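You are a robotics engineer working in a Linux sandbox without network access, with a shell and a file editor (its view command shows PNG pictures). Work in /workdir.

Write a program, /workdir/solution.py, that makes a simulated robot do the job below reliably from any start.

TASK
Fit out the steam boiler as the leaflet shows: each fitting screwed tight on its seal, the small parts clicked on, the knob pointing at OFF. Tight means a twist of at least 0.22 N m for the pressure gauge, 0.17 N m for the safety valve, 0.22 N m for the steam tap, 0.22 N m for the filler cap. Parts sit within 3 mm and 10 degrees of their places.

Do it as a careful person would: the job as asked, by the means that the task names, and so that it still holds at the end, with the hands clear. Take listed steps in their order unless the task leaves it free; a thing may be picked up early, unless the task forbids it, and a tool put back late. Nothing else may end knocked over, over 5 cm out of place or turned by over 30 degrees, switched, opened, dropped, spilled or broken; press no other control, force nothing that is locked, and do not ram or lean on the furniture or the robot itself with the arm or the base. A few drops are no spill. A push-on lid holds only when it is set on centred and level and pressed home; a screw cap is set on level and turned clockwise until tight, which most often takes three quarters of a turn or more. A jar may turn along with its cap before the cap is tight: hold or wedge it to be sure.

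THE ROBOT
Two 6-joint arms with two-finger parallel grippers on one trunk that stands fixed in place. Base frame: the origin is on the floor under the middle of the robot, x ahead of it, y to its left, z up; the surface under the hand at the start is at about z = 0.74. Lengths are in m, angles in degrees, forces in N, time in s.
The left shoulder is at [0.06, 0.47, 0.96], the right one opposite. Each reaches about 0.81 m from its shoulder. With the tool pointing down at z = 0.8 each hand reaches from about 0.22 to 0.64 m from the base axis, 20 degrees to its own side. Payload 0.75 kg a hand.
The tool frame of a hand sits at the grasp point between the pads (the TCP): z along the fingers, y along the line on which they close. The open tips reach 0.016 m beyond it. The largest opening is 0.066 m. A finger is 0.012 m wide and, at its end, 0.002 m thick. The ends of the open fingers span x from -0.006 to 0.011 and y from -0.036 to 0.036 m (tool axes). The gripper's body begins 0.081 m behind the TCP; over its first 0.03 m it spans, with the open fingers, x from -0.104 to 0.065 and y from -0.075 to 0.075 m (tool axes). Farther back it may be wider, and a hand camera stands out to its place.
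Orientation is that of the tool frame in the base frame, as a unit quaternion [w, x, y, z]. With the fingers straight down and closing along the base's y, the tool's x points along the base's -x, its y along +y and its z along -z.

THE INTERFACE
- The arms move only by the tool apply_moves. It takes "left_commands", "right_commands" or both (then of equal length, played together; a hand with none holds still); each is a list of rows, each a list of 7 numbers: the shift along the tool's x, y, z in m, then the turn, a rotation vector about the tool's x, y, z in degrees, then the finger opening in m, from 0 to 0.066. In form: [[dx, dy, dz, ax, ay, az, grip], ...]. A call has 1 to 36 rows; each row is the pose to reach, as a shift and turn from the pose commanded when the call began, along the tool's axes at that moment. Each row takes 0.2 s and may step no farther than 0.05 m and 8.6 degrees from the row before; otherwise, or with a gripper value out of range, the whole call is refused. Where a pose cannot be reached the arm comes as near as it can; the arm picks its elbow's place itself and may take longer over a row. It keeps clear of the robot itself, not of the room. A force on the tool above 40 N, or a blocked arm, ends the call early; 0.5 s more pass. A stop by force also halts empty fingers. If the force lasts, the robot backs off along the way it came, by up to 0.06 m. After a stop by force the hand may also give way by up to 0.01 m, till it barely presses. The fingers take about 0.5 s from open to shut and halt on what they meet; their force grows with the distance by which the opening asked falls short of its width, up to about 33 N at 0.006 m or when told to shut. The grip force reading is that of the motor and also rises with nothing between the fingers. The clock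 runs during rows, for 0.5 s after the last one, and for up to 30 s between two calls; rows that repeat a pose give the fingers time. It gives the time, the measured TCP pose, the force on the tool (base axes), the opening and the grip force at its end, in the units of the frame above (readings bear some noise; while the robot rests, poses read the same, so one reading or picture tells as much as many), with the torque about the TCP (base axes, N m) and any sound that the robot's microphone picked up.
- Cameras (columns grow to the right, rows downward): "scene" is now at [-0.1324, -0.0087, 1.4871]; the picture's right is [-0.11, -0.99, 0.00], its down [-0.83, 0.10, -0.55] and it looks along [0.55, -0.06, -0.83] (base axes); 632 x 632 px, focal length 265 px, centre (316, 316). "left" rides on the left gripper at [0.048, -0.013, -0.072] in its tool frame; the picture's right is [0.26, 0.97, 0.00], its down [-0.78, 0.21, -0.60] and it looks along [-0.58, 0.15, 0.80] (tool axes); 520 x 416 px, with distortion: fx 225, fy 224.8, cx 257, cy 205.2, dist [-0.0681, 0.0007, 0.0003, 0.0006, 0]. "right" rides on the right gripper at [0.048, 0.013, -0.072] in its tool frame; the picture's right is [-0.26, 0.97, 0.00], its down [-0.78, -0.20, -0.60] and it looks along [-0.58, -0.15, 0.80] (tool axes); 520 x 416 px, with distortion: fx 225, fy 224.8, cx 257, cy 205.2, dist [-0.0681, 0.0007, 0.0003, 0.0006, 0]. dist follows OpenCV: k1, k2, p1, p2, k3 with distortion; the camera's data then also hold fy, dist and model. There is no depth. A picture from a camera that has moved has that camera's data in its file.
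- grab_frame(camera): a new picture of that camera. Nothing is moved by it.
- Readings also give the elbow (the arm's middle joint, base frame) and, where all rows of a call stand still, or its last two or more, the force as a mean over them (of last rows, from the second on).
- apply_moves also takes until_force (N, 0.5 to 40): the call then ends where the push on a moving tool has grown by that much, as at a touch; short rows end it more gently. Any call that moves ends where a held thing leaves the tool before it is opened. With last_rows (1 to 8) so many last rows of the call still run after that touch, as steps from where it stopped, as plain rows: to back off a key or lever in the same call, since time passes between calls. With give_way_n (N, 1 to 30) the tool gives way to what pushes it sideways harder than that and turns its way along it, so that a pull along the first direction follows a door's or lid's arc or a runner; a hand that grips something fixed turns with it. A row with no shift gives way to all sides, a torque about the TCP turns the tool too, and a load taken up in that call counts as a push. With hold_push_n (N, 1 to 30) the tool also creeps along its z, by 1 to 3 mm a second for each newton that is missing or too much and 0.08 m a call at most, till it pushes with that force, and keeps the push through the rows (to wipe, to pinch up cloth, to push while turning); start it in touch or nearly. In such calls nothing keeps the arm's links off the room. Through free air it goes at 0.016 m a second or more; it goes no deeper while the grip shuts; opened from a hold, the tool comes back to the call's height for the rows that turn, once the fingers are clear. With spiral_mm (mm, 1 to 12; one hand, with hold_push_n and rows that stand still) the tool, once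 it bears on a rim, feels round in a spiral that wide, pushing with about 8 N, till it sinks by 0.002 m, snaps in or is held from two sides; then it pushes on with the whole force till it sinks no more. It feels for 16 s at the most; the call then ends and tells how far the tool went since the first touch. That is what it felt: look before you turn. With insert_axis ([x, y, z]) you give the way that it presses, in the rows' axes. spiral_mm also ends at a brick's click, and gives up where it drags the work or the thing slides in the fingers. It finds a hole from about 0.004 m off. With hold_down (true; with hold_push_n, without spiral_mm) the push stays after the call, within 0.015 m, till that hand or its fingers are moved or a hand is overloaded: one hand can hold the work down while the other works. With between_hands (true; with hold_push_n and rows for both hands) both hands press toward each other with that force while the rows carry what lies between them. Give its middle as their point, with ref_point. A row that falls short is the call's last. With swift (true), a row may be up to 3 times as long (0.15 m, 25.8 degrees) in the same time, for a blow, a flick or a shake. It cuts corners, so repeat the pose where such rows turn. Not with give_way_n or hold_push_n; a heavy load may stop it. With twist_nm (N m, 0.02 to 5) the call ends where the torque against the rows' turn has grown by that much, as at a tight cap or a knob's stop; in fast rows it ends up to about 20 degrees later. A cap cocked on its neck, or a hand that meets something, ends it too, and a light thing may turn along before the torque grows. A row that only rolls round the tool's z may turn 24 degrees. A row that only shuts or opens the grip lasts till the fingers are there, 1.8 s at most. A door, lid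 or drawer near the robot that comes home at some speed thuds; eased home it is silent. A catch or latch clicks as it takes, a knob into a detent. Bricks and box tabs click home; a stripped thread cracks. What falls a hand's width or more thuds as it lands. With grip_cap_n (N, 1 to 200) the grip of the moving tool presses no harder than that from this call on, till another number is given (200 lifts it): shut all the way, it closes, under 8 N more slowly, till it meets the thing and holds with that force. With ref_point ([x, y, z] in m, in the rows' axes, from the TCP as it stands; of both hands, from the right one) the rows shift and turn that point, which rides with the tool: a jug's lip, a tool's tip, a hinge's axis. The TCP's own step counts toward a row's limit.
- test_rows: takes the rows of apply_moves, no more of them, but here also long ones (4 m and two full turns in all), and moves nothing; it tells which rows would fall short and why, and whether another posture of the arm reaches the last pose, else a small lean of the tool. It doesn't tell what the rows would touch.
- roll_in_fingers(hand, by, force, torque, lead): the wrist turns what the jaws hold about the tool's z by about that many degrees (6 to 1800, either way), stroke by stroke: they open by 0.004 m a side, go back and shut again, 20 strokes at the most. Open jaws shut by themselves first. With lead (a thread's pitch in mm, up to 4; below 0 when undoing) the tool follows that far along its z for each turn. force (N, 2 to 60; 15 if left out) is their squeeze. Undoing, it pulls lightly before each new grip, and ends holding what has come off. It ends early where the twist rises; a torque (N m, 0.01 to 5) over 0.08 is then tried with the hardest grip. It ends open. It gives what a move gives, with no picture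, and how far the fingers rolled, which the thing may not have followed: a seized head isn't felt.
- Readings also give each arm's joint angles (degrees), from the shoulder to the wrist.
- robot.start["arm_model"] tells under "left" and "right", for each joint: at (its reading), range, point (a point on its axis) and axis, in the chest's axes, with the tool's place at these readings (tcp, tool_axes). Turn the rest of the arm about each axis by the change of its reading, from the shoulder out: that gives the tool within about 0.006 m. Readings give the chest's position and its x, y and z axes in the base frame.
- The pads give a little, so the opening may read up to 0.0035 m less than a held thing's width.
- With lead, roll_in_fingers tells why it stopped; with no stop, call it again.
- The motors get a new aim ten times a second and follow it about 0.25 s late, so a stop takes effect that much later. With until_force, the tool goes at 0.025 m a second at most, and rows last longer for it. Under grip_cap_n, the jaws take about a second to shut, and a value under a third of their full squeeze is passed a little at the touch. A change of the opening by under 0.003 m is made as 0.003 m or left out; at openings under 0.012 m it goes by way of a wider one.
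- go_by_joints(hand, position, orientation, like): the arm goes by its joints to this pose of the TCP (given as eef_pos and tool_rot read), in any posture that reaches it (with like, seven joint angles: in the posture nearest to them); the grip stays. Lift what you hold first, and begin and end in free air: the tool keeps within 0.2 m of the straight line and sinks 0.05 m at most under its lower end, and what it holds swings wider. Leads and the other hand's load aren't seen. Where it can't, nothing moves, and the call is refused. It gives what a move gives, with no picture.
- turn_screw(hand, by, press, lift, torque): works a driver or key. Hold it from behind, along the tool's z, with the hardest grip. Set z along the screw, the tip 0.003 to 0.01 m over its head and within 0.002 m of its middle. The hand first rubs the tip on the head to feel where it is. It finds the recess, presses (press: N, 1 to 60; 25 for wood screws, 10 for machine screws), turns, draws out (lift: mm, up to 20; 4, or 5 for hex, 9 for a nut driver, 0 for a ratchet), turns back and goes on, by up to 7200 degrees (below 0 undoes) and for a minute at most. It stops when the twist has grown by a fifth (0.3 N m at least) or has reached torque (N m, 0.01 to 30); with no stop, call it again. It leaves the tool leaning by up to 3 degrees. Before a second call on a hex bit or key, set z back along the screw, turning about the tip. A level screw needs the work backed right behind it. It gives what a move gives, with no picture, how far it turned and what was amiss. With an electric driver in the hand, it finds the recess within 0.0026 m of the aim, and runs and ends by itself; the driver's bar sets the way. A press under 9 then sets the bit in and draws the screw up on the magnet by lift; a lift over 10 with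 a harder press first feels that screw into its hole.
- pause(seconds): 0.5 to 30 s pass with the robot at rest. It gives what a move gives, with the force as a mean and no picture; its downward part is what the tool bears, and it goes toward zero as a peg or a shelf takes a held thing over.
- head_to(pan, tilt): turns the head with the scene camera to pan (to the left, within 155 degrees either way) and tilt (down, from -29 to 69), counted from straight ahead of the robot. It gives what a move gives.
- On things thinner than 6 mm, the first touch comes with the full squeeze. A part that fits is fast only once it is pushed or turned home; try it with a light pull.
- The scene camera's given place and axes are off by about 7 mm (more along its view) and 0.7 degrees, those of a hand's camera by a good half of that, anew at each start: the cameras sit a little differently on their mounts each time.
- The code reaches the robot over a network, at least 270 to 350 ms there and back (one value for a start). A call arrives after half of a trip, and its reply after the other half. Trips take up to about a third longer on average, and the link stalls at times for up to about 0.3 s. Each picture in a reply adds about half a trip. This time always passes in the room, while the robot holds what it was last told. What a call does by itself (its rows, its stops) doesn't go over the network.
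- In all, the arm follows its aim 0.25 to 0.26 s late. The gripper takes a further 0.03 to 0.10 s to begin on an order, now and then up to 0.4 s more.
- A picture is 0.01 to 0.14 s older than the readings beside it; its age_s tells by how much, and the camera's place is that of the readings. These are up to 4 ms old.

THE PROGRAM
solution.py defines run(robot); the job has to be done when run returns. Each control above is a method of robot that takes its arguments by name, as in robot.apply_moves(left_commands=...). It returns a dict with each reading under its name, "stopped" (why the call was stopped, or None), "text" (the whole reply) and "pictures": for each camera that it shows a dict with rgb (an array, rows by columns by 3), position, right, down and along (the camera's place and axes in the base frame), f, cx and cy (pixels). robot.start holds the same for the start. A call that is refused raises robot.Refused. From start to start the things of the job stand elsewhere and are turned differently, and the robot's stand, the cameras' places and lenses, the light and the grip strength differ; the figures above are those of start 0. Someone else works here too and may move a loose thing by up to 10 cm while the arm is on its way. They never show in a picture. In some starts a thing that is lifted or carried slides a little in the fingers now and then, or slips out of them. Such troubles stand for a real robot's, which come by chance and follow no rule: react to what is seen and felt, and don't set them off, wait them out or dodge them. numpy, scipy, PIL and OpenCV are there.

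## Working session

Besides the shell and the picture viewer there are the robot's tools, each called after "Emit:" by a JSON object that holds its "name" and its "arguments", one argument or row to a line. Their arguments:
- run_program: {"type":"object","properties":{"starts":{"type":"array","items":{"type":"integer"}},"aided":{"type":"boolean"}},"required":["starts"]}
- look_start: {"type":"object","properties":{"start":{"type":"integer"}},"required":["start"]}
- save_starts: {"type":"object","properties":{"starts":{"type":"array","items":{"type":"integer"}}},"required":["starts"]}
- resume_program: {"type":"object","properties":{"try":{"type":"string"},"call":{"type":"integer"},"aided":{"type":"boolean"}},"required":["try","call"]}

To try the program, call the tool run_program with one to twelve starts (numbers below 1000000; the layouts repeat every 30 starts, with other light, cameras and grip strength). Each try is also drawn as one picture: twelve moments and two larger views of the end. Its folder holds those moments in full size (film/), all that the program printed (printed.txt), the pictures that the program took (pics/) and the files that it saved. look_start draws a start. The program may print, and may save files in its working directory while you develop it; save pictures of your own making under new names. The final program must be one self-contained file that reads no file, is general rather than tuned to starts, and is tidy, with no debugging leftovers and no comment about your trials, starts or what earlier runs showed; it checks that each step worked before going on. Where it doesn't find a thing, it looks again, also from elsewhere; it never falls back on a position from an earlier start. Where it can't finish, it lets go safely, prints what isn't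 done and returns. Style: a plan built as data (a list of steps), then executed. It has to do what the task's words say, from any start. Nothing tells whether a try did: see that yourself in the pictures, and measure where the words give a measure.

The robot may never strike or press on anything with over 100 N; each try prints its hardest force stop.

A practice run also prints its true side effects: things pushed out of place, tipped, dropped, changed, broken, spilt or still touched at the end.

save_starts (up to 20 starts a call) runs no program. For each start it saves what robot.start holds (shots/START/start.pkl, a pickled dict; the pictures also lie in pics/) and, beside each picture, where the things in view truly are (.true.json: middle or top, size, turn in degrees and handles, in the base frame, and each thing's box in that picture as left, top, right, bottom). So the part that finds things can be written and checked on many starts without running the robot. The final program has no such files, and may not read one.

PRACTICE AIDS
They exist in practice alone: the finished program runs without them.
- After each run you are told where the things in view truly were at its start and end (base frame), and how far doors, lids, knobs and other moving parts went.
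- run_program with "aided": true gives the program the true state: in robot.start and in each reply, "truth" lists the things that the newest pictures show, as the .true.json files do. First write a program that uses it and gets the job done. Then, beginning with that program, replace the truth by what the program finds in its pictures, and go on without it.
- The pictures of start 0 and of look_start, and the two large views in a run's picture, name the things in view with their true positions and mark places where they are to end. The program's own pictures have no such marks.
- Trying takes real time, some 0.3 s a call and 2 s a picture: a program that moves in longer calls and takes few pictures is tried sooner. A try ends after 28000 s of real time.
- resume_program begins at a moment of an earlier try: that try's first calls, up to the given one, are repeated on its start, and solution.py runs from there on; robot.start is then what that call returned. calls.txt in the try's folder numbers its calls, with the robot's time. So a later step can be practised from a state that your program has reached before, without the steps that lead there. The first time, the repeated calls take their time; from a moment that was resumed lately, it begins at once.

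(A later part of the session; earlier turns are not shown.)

```bash
cd /workdir; ls; ls dev | head -200 | tr '\n' ' '; wc -l src/*; cat mk.sh; cat src/a_geometry.py src/b_arm.py
```

```text
dev
mk.sh
pics
runs
shots
solution.py
src
start0
tab.py
T8.pkl T8b.pkl a.txt a_geometry.py b.txt ba.py base.py boil.py boil2.py cache_fix0.pkl cache_fix1.pkl cache_fix10.pkl cache_fix11.pkl cache_fix12.pkl cache_fix13.pkl cache_fix14.pkl cache_fix15.pkl cache_fix16.pkl cache_fix17.pkl cache_fix18.pkl cache_fix19.pkl cache_fix2.pkl cache_fix20.pkl cache_fix21.pkl cache_fix22.pkl cache_fix23.pkl cache_fix24.pkl cache_fix25.pkl cache_fix26.pkl cache_fix27.pkl cache_fix28.pkl cache_fix29.pkl cache_fix3.pkl cache_fix4.pkl cache_fix5.pkl cache_fix6.pkl cache_fix7.pkl cache_fix8.pkl cache_fix9.pkl cam.py cases.py cs.py e1.py e10.py e11.py e12.py e13.py e14.py e15.py e16.py e17.py e18.py e19.py e2.py e20.py e21.py e22.py e23.py e23a.py e24.py e25.py e26.py e27.py e28.py e3.py e4.py e5.py e6.py e7.py e8.py e9.py fake.py fing.py fing2.py fits.py hlp.py hlp_v1.py kba.py kin.py lay.py lib.py m.png m2.png mf.py mont.py p1.py p8.pkl pm.py rec.py shove0.py show.py src_v1 src_v2 src_v3 src_v4 src_v5 sub.py sv.py t1.py t10.py t11.py t12.py t13.py t14.py t15.py t16.py t17.py t18.py t19.py t2.py t20.py t21.py t22.py t23.py t24.py t25.py t26.py t27.py t28.py t29.py t3.py t30.py t31.py t32.py t33.py t34.py t35.py t36.py t37.py t38.py t39.py t4.py t40.py t41.py t42.py t43.py t44.py t45.py t46.py t47.py t48.py t49.py t5.py t50.py t51.py t52.py t53.py t54.py t55.py t56.py t57.py t58.py t6.py t60.py t61.py t62.py t63.py t64.py t7.py t70.py t71.py t72.py t73.py t74.py t75.py t8.py t9.py tap.pkl top.py tr.py trk.py vis0.py which.json zs.py    109 src/a_geometry.py
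   279 src/b_arm.py
   132 src/c_space.py
   131 src/d_solids.py
   211 src/e_vision.py
   187 src/f_things.py
   337 src/g_world.py
   102 src/h_moves.py
   169 src/i_grasps.py
   267 src/j_hands.py
   255 src/k_mates.py
    25 src/l_plan.py
  2204 total
#!/bin/bash
# usage: mk.sh experiment.py  -> builds solution.py from src + recorder + experiment
cd /workdir && cat src/[a-y]_*.py dev/rec.py dev/hlp.py dev/$1 > solution.py && python3 -c "import ast;ast.parse(open('solution.py').read())"
import re
from collections import namedtuple
from contextlib import suppress
from functools import cached_property

import cv2
import numpy as np
from scipy.spatial import ConvexHull
from scipy.spatial.transform import Rotation

# ---------------------------------------------------------------------------- rigid geometry
# Poses are 4x4 matrices, lengths are in metres and angles in degrees.

MM = 0.001
UP = np.array([0.0, 0.0, 1.0])
norm = np.linalg.norm


def unit(v):
    return np.asarray(v, float) / np.maximum(norm(v, axis=-1, keepdims=True), 1e-12)


def ramp(value, low, high):
    return np.clip((value - low) / (high - low), 0, 1)


def turn(vector):
    return Rotation.from_rotvec(np.radians(vector)).as_matrix()


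def turn_of(R):
    return Rotation.from_matrix(R).as_rotvec(degrees=True)


def pose(p=(0, 0, 0), R=None):
    T = np.eye(4)
    T[:3, 3] = p
    if R is not None:
        T[:3, :3] = R
    return T


def identities(shape):
    return np.tile(np.eye(4), shape + (1, 1))


def rot(axis, angle):
    """The turn about the axis 'x', 'y' or 'z'; an array of angles gives an array of poses."""
    i, j = {'x': (1, 2), 'y': (2, 0), 'z': (0, 1)}[axis]
    T = identities(np.shape(angle))
    T[..., i, i] = T[..., j, j] = np.cos(np.radians(angle))
    T[..., j, i] = np.sin(np.radians(angle))
    T[..., i, j] = -T[..., j, i]
    return T


def shift(x=0.0, y=0.0, z=0.0):
    T = identities(np.broadcast(x, y, z).shape)
    T[..., 0, 3], T[..., 1, 3], T[..., 2, 3] = x, y, z
    return T


def above(T, height):
    return shift(z=height) @ T


def inverse(T):
    return np.linalg.inv(T)


def apply(T, points):
    points = np.asarray(points, float)
    if points.ndim == 1:
        return T[..., :3, :3] @ points + T[..., :3, 3]
    return points @ np.swapaxes(T[..., :3, :3], -1, -2) + T[..., None, :3, 3]


def nudge(T, x, centre=None):
    """T shifted by x[:3] and turned by x[3:] about a centre, all in the outer frame."""
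    x = np.asarray(x, float)
    centre = T[:3, 3] if centre is None else centre
    move = identities(x.shape[:-1])
    move[..., :3, :3] = turn(x[..., 3:6])
    move[..., :3, 3] = centre + x[..., :3] - move[..., :3, :3] @ centre
    return move @ T


def gap(A, B):
    """The nudge that takes pose B to pose A."""
    return np.r_[A[:3, 3] - B[:3, 3], turn_of(A[:3, :3] @ B[:3, :3].T)]


def between(A, B, step=0.006, swing=3.0):
    """Poses along the straight way from A to B, both included."""
    x = gap(B, A)
    count = int(max(norm(x[:3]) / step, norm(x[3:]) / swing)) + 2
    return nudge(A, np.linspace(0, 1, count)[:, None] * x)


def wrap(angle, period=360.0):
    return (angle + period / 2) % period - period / 2


def heading(v):
    return np.degrees(np.arctan2(v[..., 1], v[..., 0]))


def angle_between(a, b):
    return np.degrees(np.arccos(np.clip((unit(a) * unit(b)).sum(-1), -1, 1)))


# ---------------------------------------------------------------------------- the arms
# Joints: waist, shoulder, elbow, forearm roll, wrist pitch, wrist roll.

SIDES = ('left', 'right')
SIGN = {'left': 1, 'right': -1}
SHOULDER = {side: np.array([0.06, 0.47 * SIGN[side], 0.96]) for side in SIDES}
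UPPER_ARM, CRANK, FOREARM, HAND = np.hypot(0.3, 0.06), np.degrees(np.arctan2(0.06, 0.3)), 0.3, 0.2
LOWEST = np.array([-110, -70, 27, -160, 15, -168.0])
HIGHEST = np.array([110, 68, 165, 160, 119, 168.0])
STIFFNESS = np.array([120, 200, 400, 58, 200, 20.0])  # N m per radian
WIDE = 0.066
TIP = np.array([0.0043, 0.0, 0.016])
RUB_LINES = np.array([0, 0, 0.7, 1.3, 1.9, 2.5, 3, 1.5, 0, -0.7, -1.3, -1.9, -2.5, -3, -3]) * MM


class Trouble(Exception):
    """A step went otherwise than planned."""


class Hopeless(Trouble):
    """A trouble that another try would not mend."""


def forward(side, q):
    """The tool pose at joint angles q."""
    q = np.moveaxis(np.asarray(q, float), -1, 0)
    return (shift(*SHOULDER[side]) @ rot('z', q[0]) @ rot('y', q[1]) @ shift(0.06, 0, 0.3) @ rot('y', q[2])
            @ shift(z=FOREARM) @ rot('z', q[3]) @ rot('y', q[4]) @ rot('z', q[5]) @ shift(z=HAND))


def solve(side, T):
    """The joint angles for tool pose T, with the elbow up and the wrist bent down."""
    wrist = T[..., :3, 3] - HAND * T[..., :3, 2] - SHOULDER[side]
    cosine = ((wrist ** 2).sum(-1) - UPPER_ARM ** 2 - FOREARM ** 2) / (2 * UPPER_ARM * FOREARM)
    bend = np.arccos(np.clip(cosine, -1, 1))
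    pitch = np.arctan2(norm(wrist[..., :2], axis=-1), wrist[..., 2]) \
        - np.arctan2(FOREARM * np.sin(bend), UPPER_ARM + FOREARM * np.cos(bend))
    waist, shoulder, elbow = heading(wrist), np.degrees(pitch) - CRANK, np.degrees(bend) + CRANK
    M = rot('y', -shoulder - elbow) @ rot('z', -waist) @ T
    return np.stack([waist, shoulder, elbow, heading(M[..., :2, 2]), angle_between(M[..., :3, 2], UP),
                     heading(M[..., 2, :2] * [-1, 1])], -1)


def slack(q):
    """Degrees left to the nearest working limit of a joint; negative beyond one."""
    return np.minimum(q - LOWEST, HIGHEST - q).min(-1)


def jacobian(side, q, point):
    """How a point on the tool shifts, and the tool turns, for a degree of each joint."""
    T = forward(side, np.vstack([q, q + 0.01 * np.eye(6)])) @ pose(point)
    return np.stack([gap(moved, T[0]) * 100 for moved in T[1:]], 1)


def nominal_mount(side):
    s = SIGN[side]
    axes = np.array([[0.2572 * s, 0.9663, 0], [-0.7755, 0.2064 * s, -0.5966], [-0.5765, 0.1534 * s, 0.8026]])
    return pose([0.048, -0.013 * s, -0.072], Rotation.from_matrix(axes.T).as_matrix())


def servo_model(q):
    """How far each joint sags from its aim, and how far friction makes it trail."""
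    _, shoulder, elbow, roll, pitch, _ = np.moveaxis(np.radians(q), -1, 0)
    sine, cosine = np.sin(shoulder + elbow), np.cos(shoulder + elbow)
    upper, fore, one = 0.06 * np.cos(shoulder) + 0.3 * np.sin(shoulder), 0.3 * sine, np.ones(np.shape(roll))
    hand = HAND * (sine * np.cos(pitch) + cosine * np.sin(pitch) * np.cos(roll))
    sag = [0 * one, 0.03 + 3.83 * upper + 2.31 * fore + 1.71 * hand, -0.35 + 2.43 * fore + 0.19 * hand,
           -2.7 * HAND * sine * np.sin(pitch) * np.sin(roll), 1.2 * hand, 0 * one]
    friction = [0.12 * one, 0.5 + 1.46 * upper + 1.36 * fore + 0.51 * hand, 0.05 + 1.68 * fore - 1.92 * hand,
                0.2 * one, 0.3 * one, 0.25 * one]
    return np.stack(sag, -1), np.stack(friction, -1)


class Arm:
    """One arm: what it was told, what it reads, and where it truly is."""

    def __init__(self, robot, side, pair):
        self.robot, self.side, self.pair = robot, side, pair
        self.offset = np.zeros(6)
        self.mount, self.stand = nominal_mount(side), np.eye(4)
        self.aim, self.in_step = None, False
        self.lean = np.zeros(6)
        self.grip = self.spread = WIDE
        self.held = self.grasp = self.in_hand = None
        self.clicks = 0
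        self.take_reading(robot.start)

    def take_reading(self, reply):
        w, x, y, z = reply[self.side + '_tool_rot']
        read = pose(reply[self.side + '_eef_pos'], Rotation.from_quat([x, y, z, w]).as_matrix())
        self.read = solve(self.side, read)
        self.width = reply[self.side + '_gripper_width']
        self.force, self.torque = (np.array(reply[self.side + name]) for name in ('_contact_force', '_ft_torque'))
        self.stop, self.reply = reply['stopped'] or '', reply
        self.in_step &= not self.stop  # a stop of either arm resets what both were told
        self.clicks += bool(re.search('heard.*(snap|click)', reply['text']))

    def call(self, control, **arguments):
        try:
            reply = getattr(self.robot, control)(**arguments)
        except self.robot.Refused as refusal:
            raise Trouble(f'the {self.side} arm refused a move: {refusal}') from refusal
        for arm in self.pair.values():
            arm.take_reading(reply)

    @property
    def cradling(self):
        return self.held is not None and self.grasp.hold.loose

    @property
    def q(self):
        return self.read + self.offset

    @property
    def tool(self):
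        return self.tool_at(self.q)

    def tool_at(self, q):
        return self.stand @ forward(self.side, q)

    def joints_for(self, T):
        return solve(self.side, inverse(self.stand) @ T)

    def jump(self, q):
        """Goes by the joints through free air, which also makes the commanded pose known."""
        aim = q - self.offset - servo_model(q)[0]
        T = forward(self.side, aim)
        x, y, z, w = Rotation.from_matrix(T[:3, :3]).as_quat()
        like = np.insert(aim * [-SIGN[self.side], 1, 1, -SIGN[self.side], 1, -SIGN[self.side]], 2, 0)
        self.call('go_by_joints', hand=self.side, position=T[:3, 3].tolist(), orientation=[w, x, y, z],
                  like=like.tolist())
        self.aim, self.in_step, self.lean = aim, True, np.zeros(6)

    def command(self, aims, pace=1.0, wait=0, **options):
        """Plays a path of commanded joint angles; pace is the share of the top speed."""
        aims = np.vstack([self.aim, aims])
        T = forward(self.side, aims)
        swing = Rotation.from_matrix(np.swapaxes(T[:-1, :3, :3], 1, 2) @ T[1:, :3, :3]).magnitude()
        lengths = np.maximum.reduce([norm(np.diff(T[:, :3, 3], axis=0), axis=1) / 0.042, np.degrees(swing) / 7.6,
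                                     np.abs(np.diff(aims, axis=0)).max(1) / 10]) / pace
        clock = np.r_[0, np.cumsum(lengths + 1e-9)]
        ticks = np.linspace(0, clock[-1], int(clock[-1]) + 2)[1:]
        aims = np.stack([np.interp(ticks, clock, joint) for joint in aims.T], 1)
        aims = np.vstack([aims, np.tile(aims[-1], (wait, 1))])
        while len(aims):
            steps = inverse(forward(self.side, self.aim)) @ forward(self.side, aims[:36])
            turns = turn_of(steps[:, :3, :3])
            count = 1 + int(np.cumprod(norm(np.diff(turns, axis=0), axis=1) < 8.5).sum())
            rows = np.c_[steps[:, :3, 3], turns, np.full(len(steps), self.grip)][:count]
            lead = self.aim - self.read
            self.call('apply_moves', **{self.side + '_commands': rows.tolist()}, **options)
            if self.cradling and 'left the tool' in self.stop:  # a cradled ring rattles between the pads
                row = re.search(r'row (\d+)', self.stop)
                aims, lean = aims[min(int(row[1]) if row else count, len(aims) - 1):], self.lean
                self.jump(self.q)
                self.lean = lean
            elif self.stop or 'out of reach' in self.reply['text']:
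                self.aim = self.read + (-servo_model(self.q)[0] if self.stop else np.clip(lead, -2, 2))
                self.in_step = False
                return False
            else:
                self.aim, aims = aims[count - 1], aims[count:]
        return True

    def insist(self, went):
        if not went:
            raise Trouble(f'the {self.side} arm was stopped: {self.stop or "out of reach"}')

    def follow(self, path, **options):
        """Leads the joints along a path of true angles, allowing for their sag and friction."""
        path = np.vstack([self.q, path])
        leans = [self.lean]
        for step in np.diff(path, axis=0):
            leans.append(np.clip(leans[-1] + step / 0.2, -1, 1))
        path, leans = np.insert(path, 1, path[0], 0), np.insert(leans, 1, leans[1], 0)
        sag, friction = servo_model(path)
        aims = path - self.offset - sag + 0.85 * friction * leans
        aims += (self.aim - aims[0]) * np.exp(-norm(path - path[0], axis=1, keepdims=True) / 40)
        self.lean = leans[-1]
        return self.command(aims[1:], **options)

    def slide(self, T, **options):
        """Moves the tool along a straight line."""
        path = self.joints_for(between(self.tool, T)[1:])
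        if slack(path).min() < -5:
            raise Trouble('the arm cannot reach that far')
        return self.follow(path, **options)

    def bear(self, T, point, force):
        """Aims at T, and beyond it by as much as makes a point on the tool push straight down with this force."""
        q = self.joints_for(T)
        sag, friction = servo_model(q)
        torques = np.degrees(jacobian(self.side, self.q, point)[:3]).T @ (-UP * force)
        lead = np.degrees(torques / STIFFNESS) + 0.85 * friction * np.eye(6)[1]
        return self.command([q - self.offset - sag + lead], pace=0.15)

    def relax(self):
        """Makes the arm carry just its own weight where it is."""
        self.lean = np.zeros(6)
        self.command([self.read - servo_model(self.q)[0]], pace=0.3)

    def step_down(self, error, drop, point):
        """Sinks by a small step, which keeps the sticking shoulder sliding one way, and takes out most of
        what a point on the tool is off sideways."""
        aim = self.tool_at(self.aim)
        step = error * [0.6, 0.6, 0, 0.4, 0.4, 0.4] - drop * np.eye(6)[2]
        aim = self.joints_for(nudge(aim, step, apply(aim, point)))
        if drop > 0 and aim[1] > self.aim[1]:
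            sag, friction = servo_model(self.q)
            aim[1] += max(0, (self.read - sag + 0.85 * friction - self.aim)[1])
            self.lean[1] = 1
        self.insist(self.command([aim]))

    def twist(self, T):
        """The torque on the hand about the axis of pose T, with the joints' friction in it."""
        return (self.torque + np.cross(self.tool[:3, 3] - T[:3, 3], self.force)) @ T[:3, 2]

    def error(self, T, point):
        return gap(T @ pose(point), self.tool @ pose(point))

    def home_in(self, T, point, across=0.6 * MM):
        """Comes down on T till a point on the tool is no farther off sideways than that, or a few steps at that
        height have not got it there."""
        heights = []
        while len(heights) < 14 and np.sum(np.less(heights, 3 * MM)) < 5:
            error = self.error(T, point)
            heights.append(-error[2])
            if heights[-1] < MM and norm(error[:2]) < across:
                return True
            if heights[-1] > 3 * MM and len(heights) > 3 and heights[-4] - heights[-1] < 1.2 * MM:
                raise Trouble(f'something is in the way of the {self.side} hand')
            self.step_down(error, np.clip(-0.65 * error[2], 0, (6 if error[2] < -0.012 else 3.5) * MM), point)
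        return False

    def sink(self, T, point, patience=3):
        """Sinks toward T till it is there or bears lightly on something; returns the height left."""
        heights = [-self.error(T, point)[2]]
        while heights[-1] > 0.5 * MM and (len(heights) <= patience or heights[-1 - patience] - heights[-1] > 1.5 * MM):
            self.step_down(self.error(T, point), 2.5 * MM, point)
            heights.append(-self.error(T, point)[2])
        return heights[-1]

    def rub(self, T, point):
        """Rubs a point on the tool to and fro over T, line by line, till it drops; returns T moved to that place.
        The shoulder stays as it is, and so does its light push."""
        along = unit(self.tool[:3, 1] * [1, 1, 0])
        axes, weights = np.array([np.cross(along, UP), along]), np.array([5000] * 3 + [1] * 3)
        moves = (np.linalg.pinv(weights[:, None] * jacobian(self.side, self.q, point) * [1, 0, 1, 1, 1, 1]) * weights)[:, :3]
        first = error = self.error(T, point)
        aim, lag, play = self.aim + moves @ (first[:3] * [1, 1, 0]), 0.0, np.array([2.5, -2.5]) * MM
        for i, line in enumerate(RUB_LINES):
            wanted = np.array([line, (-1) ** i * 3 * MM])
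            self.insist(self.command([aim + moves @ axes.T @ (wanted + [lag, play[i % 2]])], pace=0.06))
            error = self.error(T, point)
            self.report_rub(axes @ -error[:3], first[2] - error[2])
            if error[2] - first[2] > 1.6 * MM:
                break
            short = wanted + axes @ error[:3]
            lag, play[i % 2] = np.clip([lag + 0.6 * short[0], play[i % 2] + short[1]], -0.009, 0.009)
        self.insist(self.command([aim - moves @ (error[:3] * [1, 1, 0])], pace=0.1))
        return pose(-error[:3] * [1, 1, 0]) @ T

    def push(self, T, point, hardest, enough=99):
        """Pushes down ever harder, till there is a click or it bears at T with enough force; returns the height
        left."""
        force, clicks, counter = 3, self.clicks, np.zeros(3)
        left = self.sink(T, point)
        while force <= hardest and self.clicks == clicks:
            went = self.bear(pose(counter) @ above(T, left - 0.002), point, force)
            error = self.error(T, point)[:3]
            before, left, counter = left, -error[2], np.clip(counter + error * [0.7, 0.7, 0], -0.005, 0.005)
            self.report_press(force, T, point)
            if not went or left < -2.5 * MM or left < 0.7 * MM and before - left < 0.3 * MM and force >= enough:
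                break
            force += 3 * (before - left < 2.5 * MM)
        self.relax()
        return left
```

```bash
cd /workdir; cat src/c_space.py src/d_solids.py
```

```text
# ---------------------------------------------------------------------------- free space

TABLE = 0.74


class Bulk:
    """A box or an upright cylinder in its own frame, for keeping clear of."""

    def __init__(self, T, half, round_=False):
        self.T, self.half, self.round = T, np.asarray(half, float), round_
        self.back, self.radius = inverse(T), norm(half)

    def moved(self, T):
        return Bulk(T @ self.T, self.half, self.round)

    def distance(self, points):
        d = np.abs(points @ self.back[:3, :3].T + self.back[:3, 3])
        if self.round:
            d = np.stack([np.hypot(d[..., 0], d[..., 1]), d[..., 2]], -1)
        d -= self.half[-d.shape[-1]:]
        return norm(np.maximum(d, 0), axis=-1) + np.minimum(d.max(-1), 0)

    def surface(self):
        """Points spread over the outside."""
        heights = np.linspace(-1, 1, int(self.half[2] / 0.006) + 2)
        angles = np.radians(np.arange(0, 360, 30))
        ring = np.c_[np.cos(angles), np.sin(angles)] if self.round else \
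            np.array([(1, 1), (1, -1), (-1, 1), (-1, -1)])
        return apply(self.T, np.array([[x, y, z] for z in heights for x, y in ring]) * self.half)


def post(radius, low, high, at=(0, 0)):
    """A cylinder from sizes in mm."""
    return Bulk(shift(at[0] * MM, at[1] * MM, (low + high) / 2 * MM),
                np.array([radius, radius, (high - low) / 2]) * MM, True)


def slab(x, y, z):
    """A box from its spans in mm."""
    spans = np.array([x, y, z]) * MM
    return Bulk(pose(spans.mean(1)), np.diff(spans)[:, 0] / 2)


def finger_section(z):
    """The spans of a finger at z along the tool: across it, and outward from the half opening (mm)."""
    return [np.interp(z, [-55, 16], ends) for ends in ((-26.4, -0.65), (23.35, 9.17), (7.13, 0), (32.9, 1.93))]


def gripper_balls():
    """Balls (x, y, z, radius in mm) that cover one finger, and those that cover the rest of the hand."""
    finger = []
    for z in (16, 11, 5, -2, -10, -19, -29, -40, -52, -66):
        low, high, inner, outer = finger_section(z)
        high = 29 if z < -45 else high
        finger += [(x, y, z, (16 - z) * 0.04) for x in np.linspace(low, high, 3)
                   for y in ((inner, outer) if z > -15 else (inner, (inner + outer) / 2, outer))]
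    body = [(x, y, -97, 19) for x in (-16, 16) for y in np.linspace(-62, 62, 7)]
    body += [(55, y, -88, 18) for y in (-14, 14)] + [(38, 0, -97, 16)]
    body += [(x, y, z, 14) for x, z in ((-96, -110), (-78, -119), (-50, -118)) for y in (-10, 10)]
    body += [(x, y, z, 5) for x, z in ((-100, -96), (-83, -104), (-65, -112), (-109, -116)) for y in (-20, -7, 7, 20)]
    body += [(0, 0, z, 48) for z in (-145, -180, -215)]
    return np.array(finger) * MM, np.array(body) * MM


FINGER_BALLS, BODY_BALLS = gripper_balls()


def hand_balls(width):
    finger = FINGER_BALLS + [0, width / 2, 0, 0]
    return np.vstack([finger, finger * [1, -1, 1, 1], BODY_BALLS])


def clearance(tools, balls, bulks, enough=0.03):
    """For each tool pose, the least gap between the balls that ride on it and the table or a bulk."""
    tools = tools.reshape(-1, 4, 4)
    points = apply(tools, balls[:, :3])
    points[..., 2] += 2.5 * MM * (balls[:, 2] > 0.004)  # fingertips may come right down on what is below them
    gaps = np.minimum((points[..., 2] - TABLE - balls[:, 3]).min(1), enough)
    coarse = apply(tools, np.array([(0, 0, -0.02), (0, 0, -0.13)]))
    reach = [np.max((norm(balls[:, :3] - (0, 0, z), axis=1) + balls[:, 3])[part], initial=0) + enough
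             for z, part in ((-0.02, balls[:, 2] > -0.06), (-0.13, balls[:, 2] <= -0.06))]
    for bulk in bulks:
        near = (bulk.distance(coarse) < reach).any(1) & (gaps > -0.004)
        if near.any():
            gaps[near] = np.minimum(gaps[near], (bulk.distance(points[near]) - balls[:, 3]).min(1))
    return gaps


def joint_line(a, b):
    count = int(np.max(np.abs(b - a) * [1, 1, 0.8, 0.3, 0.35, 0.2]) / 1.5) + 2
    return np.linspace(a, b, count)


def lifted(arm, q, height):
    """The joint angles that put the tool that much higher, and nearer to the shoulder if need be."""
    T = arm.tool_at(q)
    inward = unit((SHOULDER[arm.side] - T[:3, 3]) * [1, 1, 0])
    options = arm.joints_for(np.array([pose(UP * height + inward * d) @ T for d in np.arange(0, 0.16, 0.005)]))
    return next((option for option in options if slack(option) > -4), q)


def route(arm, start, goal, balls, bulks, margin=0.025):
    """A joint path that keeps a margin, less only where it leaves its start and nears its goal."""
    ends = arm.tool_at(np.array([start, goal]))
    end_gaps = clearance(ends, balls, bulks)

    def line_is_free(a, b):
        T = arm.tool_at(joint_line(a, b))
        wanted = [gap_ - 0.002 + 0.2 * norm(T[:, :3, 3] - end[:3, 3], axis=1) for gap_, end in zip(end_gaps, ends)]
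        return np.all(clearance(T, balls, bulks) >= np.minimum(margin, np.minimum(*wanted)))

    heights = (0, 0.04, 0.08, 0.13, 0.19, 0.26)
    leaving, nearing = ([q if h == 0 else lifted(arm, q, h) for h in heights] for q in (start, goal))
    ways = [[start, leaving[i], nearing[j], goal] for i in range(6) for j in range(6)]
    ways.sort(key=lambda way: sum(len(joint_line(a, b)) for a, b in zip(way, way[1:])))
    rng = np.random.default_rng(0)
    for _ in range(40):
        via = (start + goal) / 2 + rng.normal(size=6) * [20, 12, 15, 20, 15, 20] + [0, -25, 10, 0, 0, 0]
        ways.append([start, leaving[rng.integers(4)], np.clip(via, LOWEST, HIGHEST), nearing[rng.integers(4)], goal])
    checked = {}
    for way in ways:
        for a, b in zip(way, way[1:]):
            key = a.tobytes() + b.tobytes()
            if key not in checked:
                checked[key] = line_is_free(a, b)
            if not checked[key]:
                break
        else:
            return np.vstack([start] + [joint_line(a, b)[1:] for a, b in zip(way, way[1:])])
    return None


# ---------------------------------------------------------------------------- shapes, as cameras see them

RED, GREEN, BLUE, BRASS, STEEL, GREY, BLACK, WHITE, PALE, WOOD, VAGUE, HOLE, NOTHING = range(13)


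class Solid:
    """A convex body of one material, lofted through rings of corner points."""

    def __init__(self, rings, material):
        a = np.asarray(rings, float)
        b = np.roll(a, -1, 1)
        count, sides = a.shape[:2]
        self.material, self.rings, self.corners = material, a, a.reshape(-1, 3)
        self.centre = self.corners.mean(0)
        self.radius = norm(self.corners - self.centre, axis=1).max()
        caps = [np.cross(a[i], b[i]).sum(0) for i in (0, -1)]
        normals = unit(np.vstack([np.cross(b[1:] - a[:-1], a[1:] - b[:-1]).reshape(-1, 3), caps]))
        on_face = np.vstack([((a[1:] + b[:-1]) / 2).reshape(-1, 3), a[0, 0], a[-1, 0]])
        self.normals = normals * np.sign(((on_face - self.centre) * normals).sum(1))[:, None]
        self.offsets = (self.normals * on_face).sum(1)
        walls = np.arange((count - 1) * sides).reshape(count - 1, sides)
        bands = np.vstack([np.full(sides, walls.size), walls, np.full(sides, walls.size + 1)])
        self.start = np.vstack([a.reshape(-1, 3), a[:-1].reshape(-1, 3)])
        self.end = np.vstack([b.reshape(-1, 3), a[1:].reshape(-1, 3)])
        self.faces = np.c_[np.r_[bands[:-1].ravel(), walls.ravel()],
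                           np.r_[bands[1:].ravel(), np.roll(walls, 1, 1).ravel()]]

    def moved(self, T):
        return Solid(apply(T, self.rings), self.material)

    def hit(self, eye, rays):
        """Distance along each unit ray to this solid, infinite where the ray misses it."""
        slope = rays @ self.normals.T + 1e-12
        t = (self.offsets - self.normals @ eye) / slope
        enter = np.where(slope < 0, t, -np.inf).max(1)
        leave = np.where(slope > 0, t, np.inf).min(1)
        return np.where((enter < leave) & (enter > 0), enter, np.inf)

    def outline(self, eye):
        """Start, end and outward direction of the edges that bound this solid as seen from the eye."""
        front = self.normals @ eye > self.offsets
        edges = front[self.faces[:, 0]] != front[self.faces[:, 1]]
        return self.start[edges], self.end[edges], self.normals[self.faces[edges]].sum(1)


def lathe(material, profile, at=(0, 0), sides=24, phase=0.0, frame=None):
    """A turned solid from (radius, height) pairs in mm; with few sides, a prism."""
    angles = np.radians(phase + np.arange(sides) * 360 / sides)
    grow = 1 + 3.3 / sides ** 2 if sides > 10 else 1.0
    rings = np.array([np.c_[at[0] + r * grow * np.cos(angles), at[1] + r * grow * np.sin(angles),
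                            np.full(sides, z)] for r, z in profile]) * MM
    return Solid(rings if frame is None else apply(frame, rings), material)


def drum(material, radius, low, high, chamfer=0.0, **placing):
    top = [(radius, high - chamfer), (radius - chamfer, high)] if chamfer else [(radius, high)]
    return lathe(material, [(radius, low)] + top, **placing)


def loft(material, *sections):
    """A solid through rectangles, each given as (x span, y span, height) in mm."""
    return Solid(np.array([[(x[0], y[0], z), (x[1], y[0], z), (x[1], y[1], z), (x[0], y[1], z)]
                           for x, y, z in sections]) * MM, material)


def block(material, x, y, z):
    return loft(material, (x, y, z[0]), (x, y, z[1]))


def ring(material, inner, outer, height, pieces=18):
    """The pieces of a flat ring, from sizes in mm."""
    angles = np.linspace(0, 2 * np.pi, pieces + 1)
    spokes = np.c_[np.cos(angles), np.sin(angles), 0 * angles] * (1 + 3.3 / pieces ** 2)
    return [Solid((np.array([inner * a, outer * a, outer * b, inner * b]) + [[[0, 0, 0]], [[0, 0, height]]]) * MM,
                  material) for a, b in zip(spokes, spokes[1:])]


def within_cone(centres, radii, rays):
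    """Which balls each ray from the origin passes through: one row for a ball."""
    along = np.maximum(centres @ rays.T, 0)
    return (centres ** 2).sum(-1)[..., None] - along ** 2 < np.square(radii)[..., None]


class Shape:
    """Solids that move as one."""

    def __init__(self, *solids):
        self.solids = solids
        self.centres = np.array([solid.centre for solid in solids])
        self.radii = np.array([solid.radius for solid in solids])
        self.corners = np.vstack([solid.corners for solid in solids])
        self.centre = (self.corners.min(0) + self.corners.max(0)) / 2
        self.radius = norm(self.corners - self.centre, axis=1).max()

    @cached_property
    def skin(self):
        """Points spread evenly over the open faces, with their normals and materials; the length
        of a normal is the point's weight, which makes small patches of a colour count for more."""
        rng, samples = np.random.default_rng(0), []
        hulls = [ConvexHull(solid.corners) for solid in self.solids]
        density = 300 / sum(hull.area for hull in hulls)
        for solid, hull in zip(self.solids, hulls):
            a, b, c = np.moveaxis(solid.corners[hull.simplices], 1, 0)
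            areas = np.cumsum(norm(np.cross(b - a, c - a), axis=1)) / 2 * density
            faces = np.searchsorted(areas, np.arange(rng.random(), areas[-1]))
            points = np.einsum('nk,nkd->nd', rng.dirichlet([1, 1, 1], len(faces)), solid.corners[hull.simplices[faces]])
            samples.append(np.c_[points, hull.equations[faces, :3], np.full(len(faces), solid.material)])
        samples = np.vstack(samples)
        outside = samples[:, :3] + 0.02 * MM * samples[:, 3:6]
        buried = np.any([(outside @ solid.normals.T < solid.offsets).all(1) for solid in self.solids], 0)
        samples = samples[~buried & (samples[:, 6] < VAGUE)]
        materials = samples[:, 6].astype(int)
        return samples[:, :3], samples[:, 3:6] / np.sqrt(np.bincount(materials)[materials, None] + 3), materials


def cast(bodies, rays):
    """Distance and material of what each ray meets first; bodies are (shape, pose in the camera's frame)."""
    distance, material = np.full(len(rays), np.inf), np.full(len(rays), NOTHING)
    for shape, T in bodies:
        near = np.flatnonzero(within_cone(apply(T, shape.centre), shape.radius, rays))
        if not len(near):
            continue
        eye, local = -T[:3, 3] @ T[:3, :3], rays[near] @ T[:3, :3]
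        for solid, passes in zip(shape.solids, within_cone(shape.centres - eye, shape.radii, local)):
            if passes.any():
                t, which = solid.hit(eye, local[passes]), near[passes]
                closer = t < distance[which]
                distance[which[closer]], material[which[closer]] = t[closer], solid.material
    return distance, material
```

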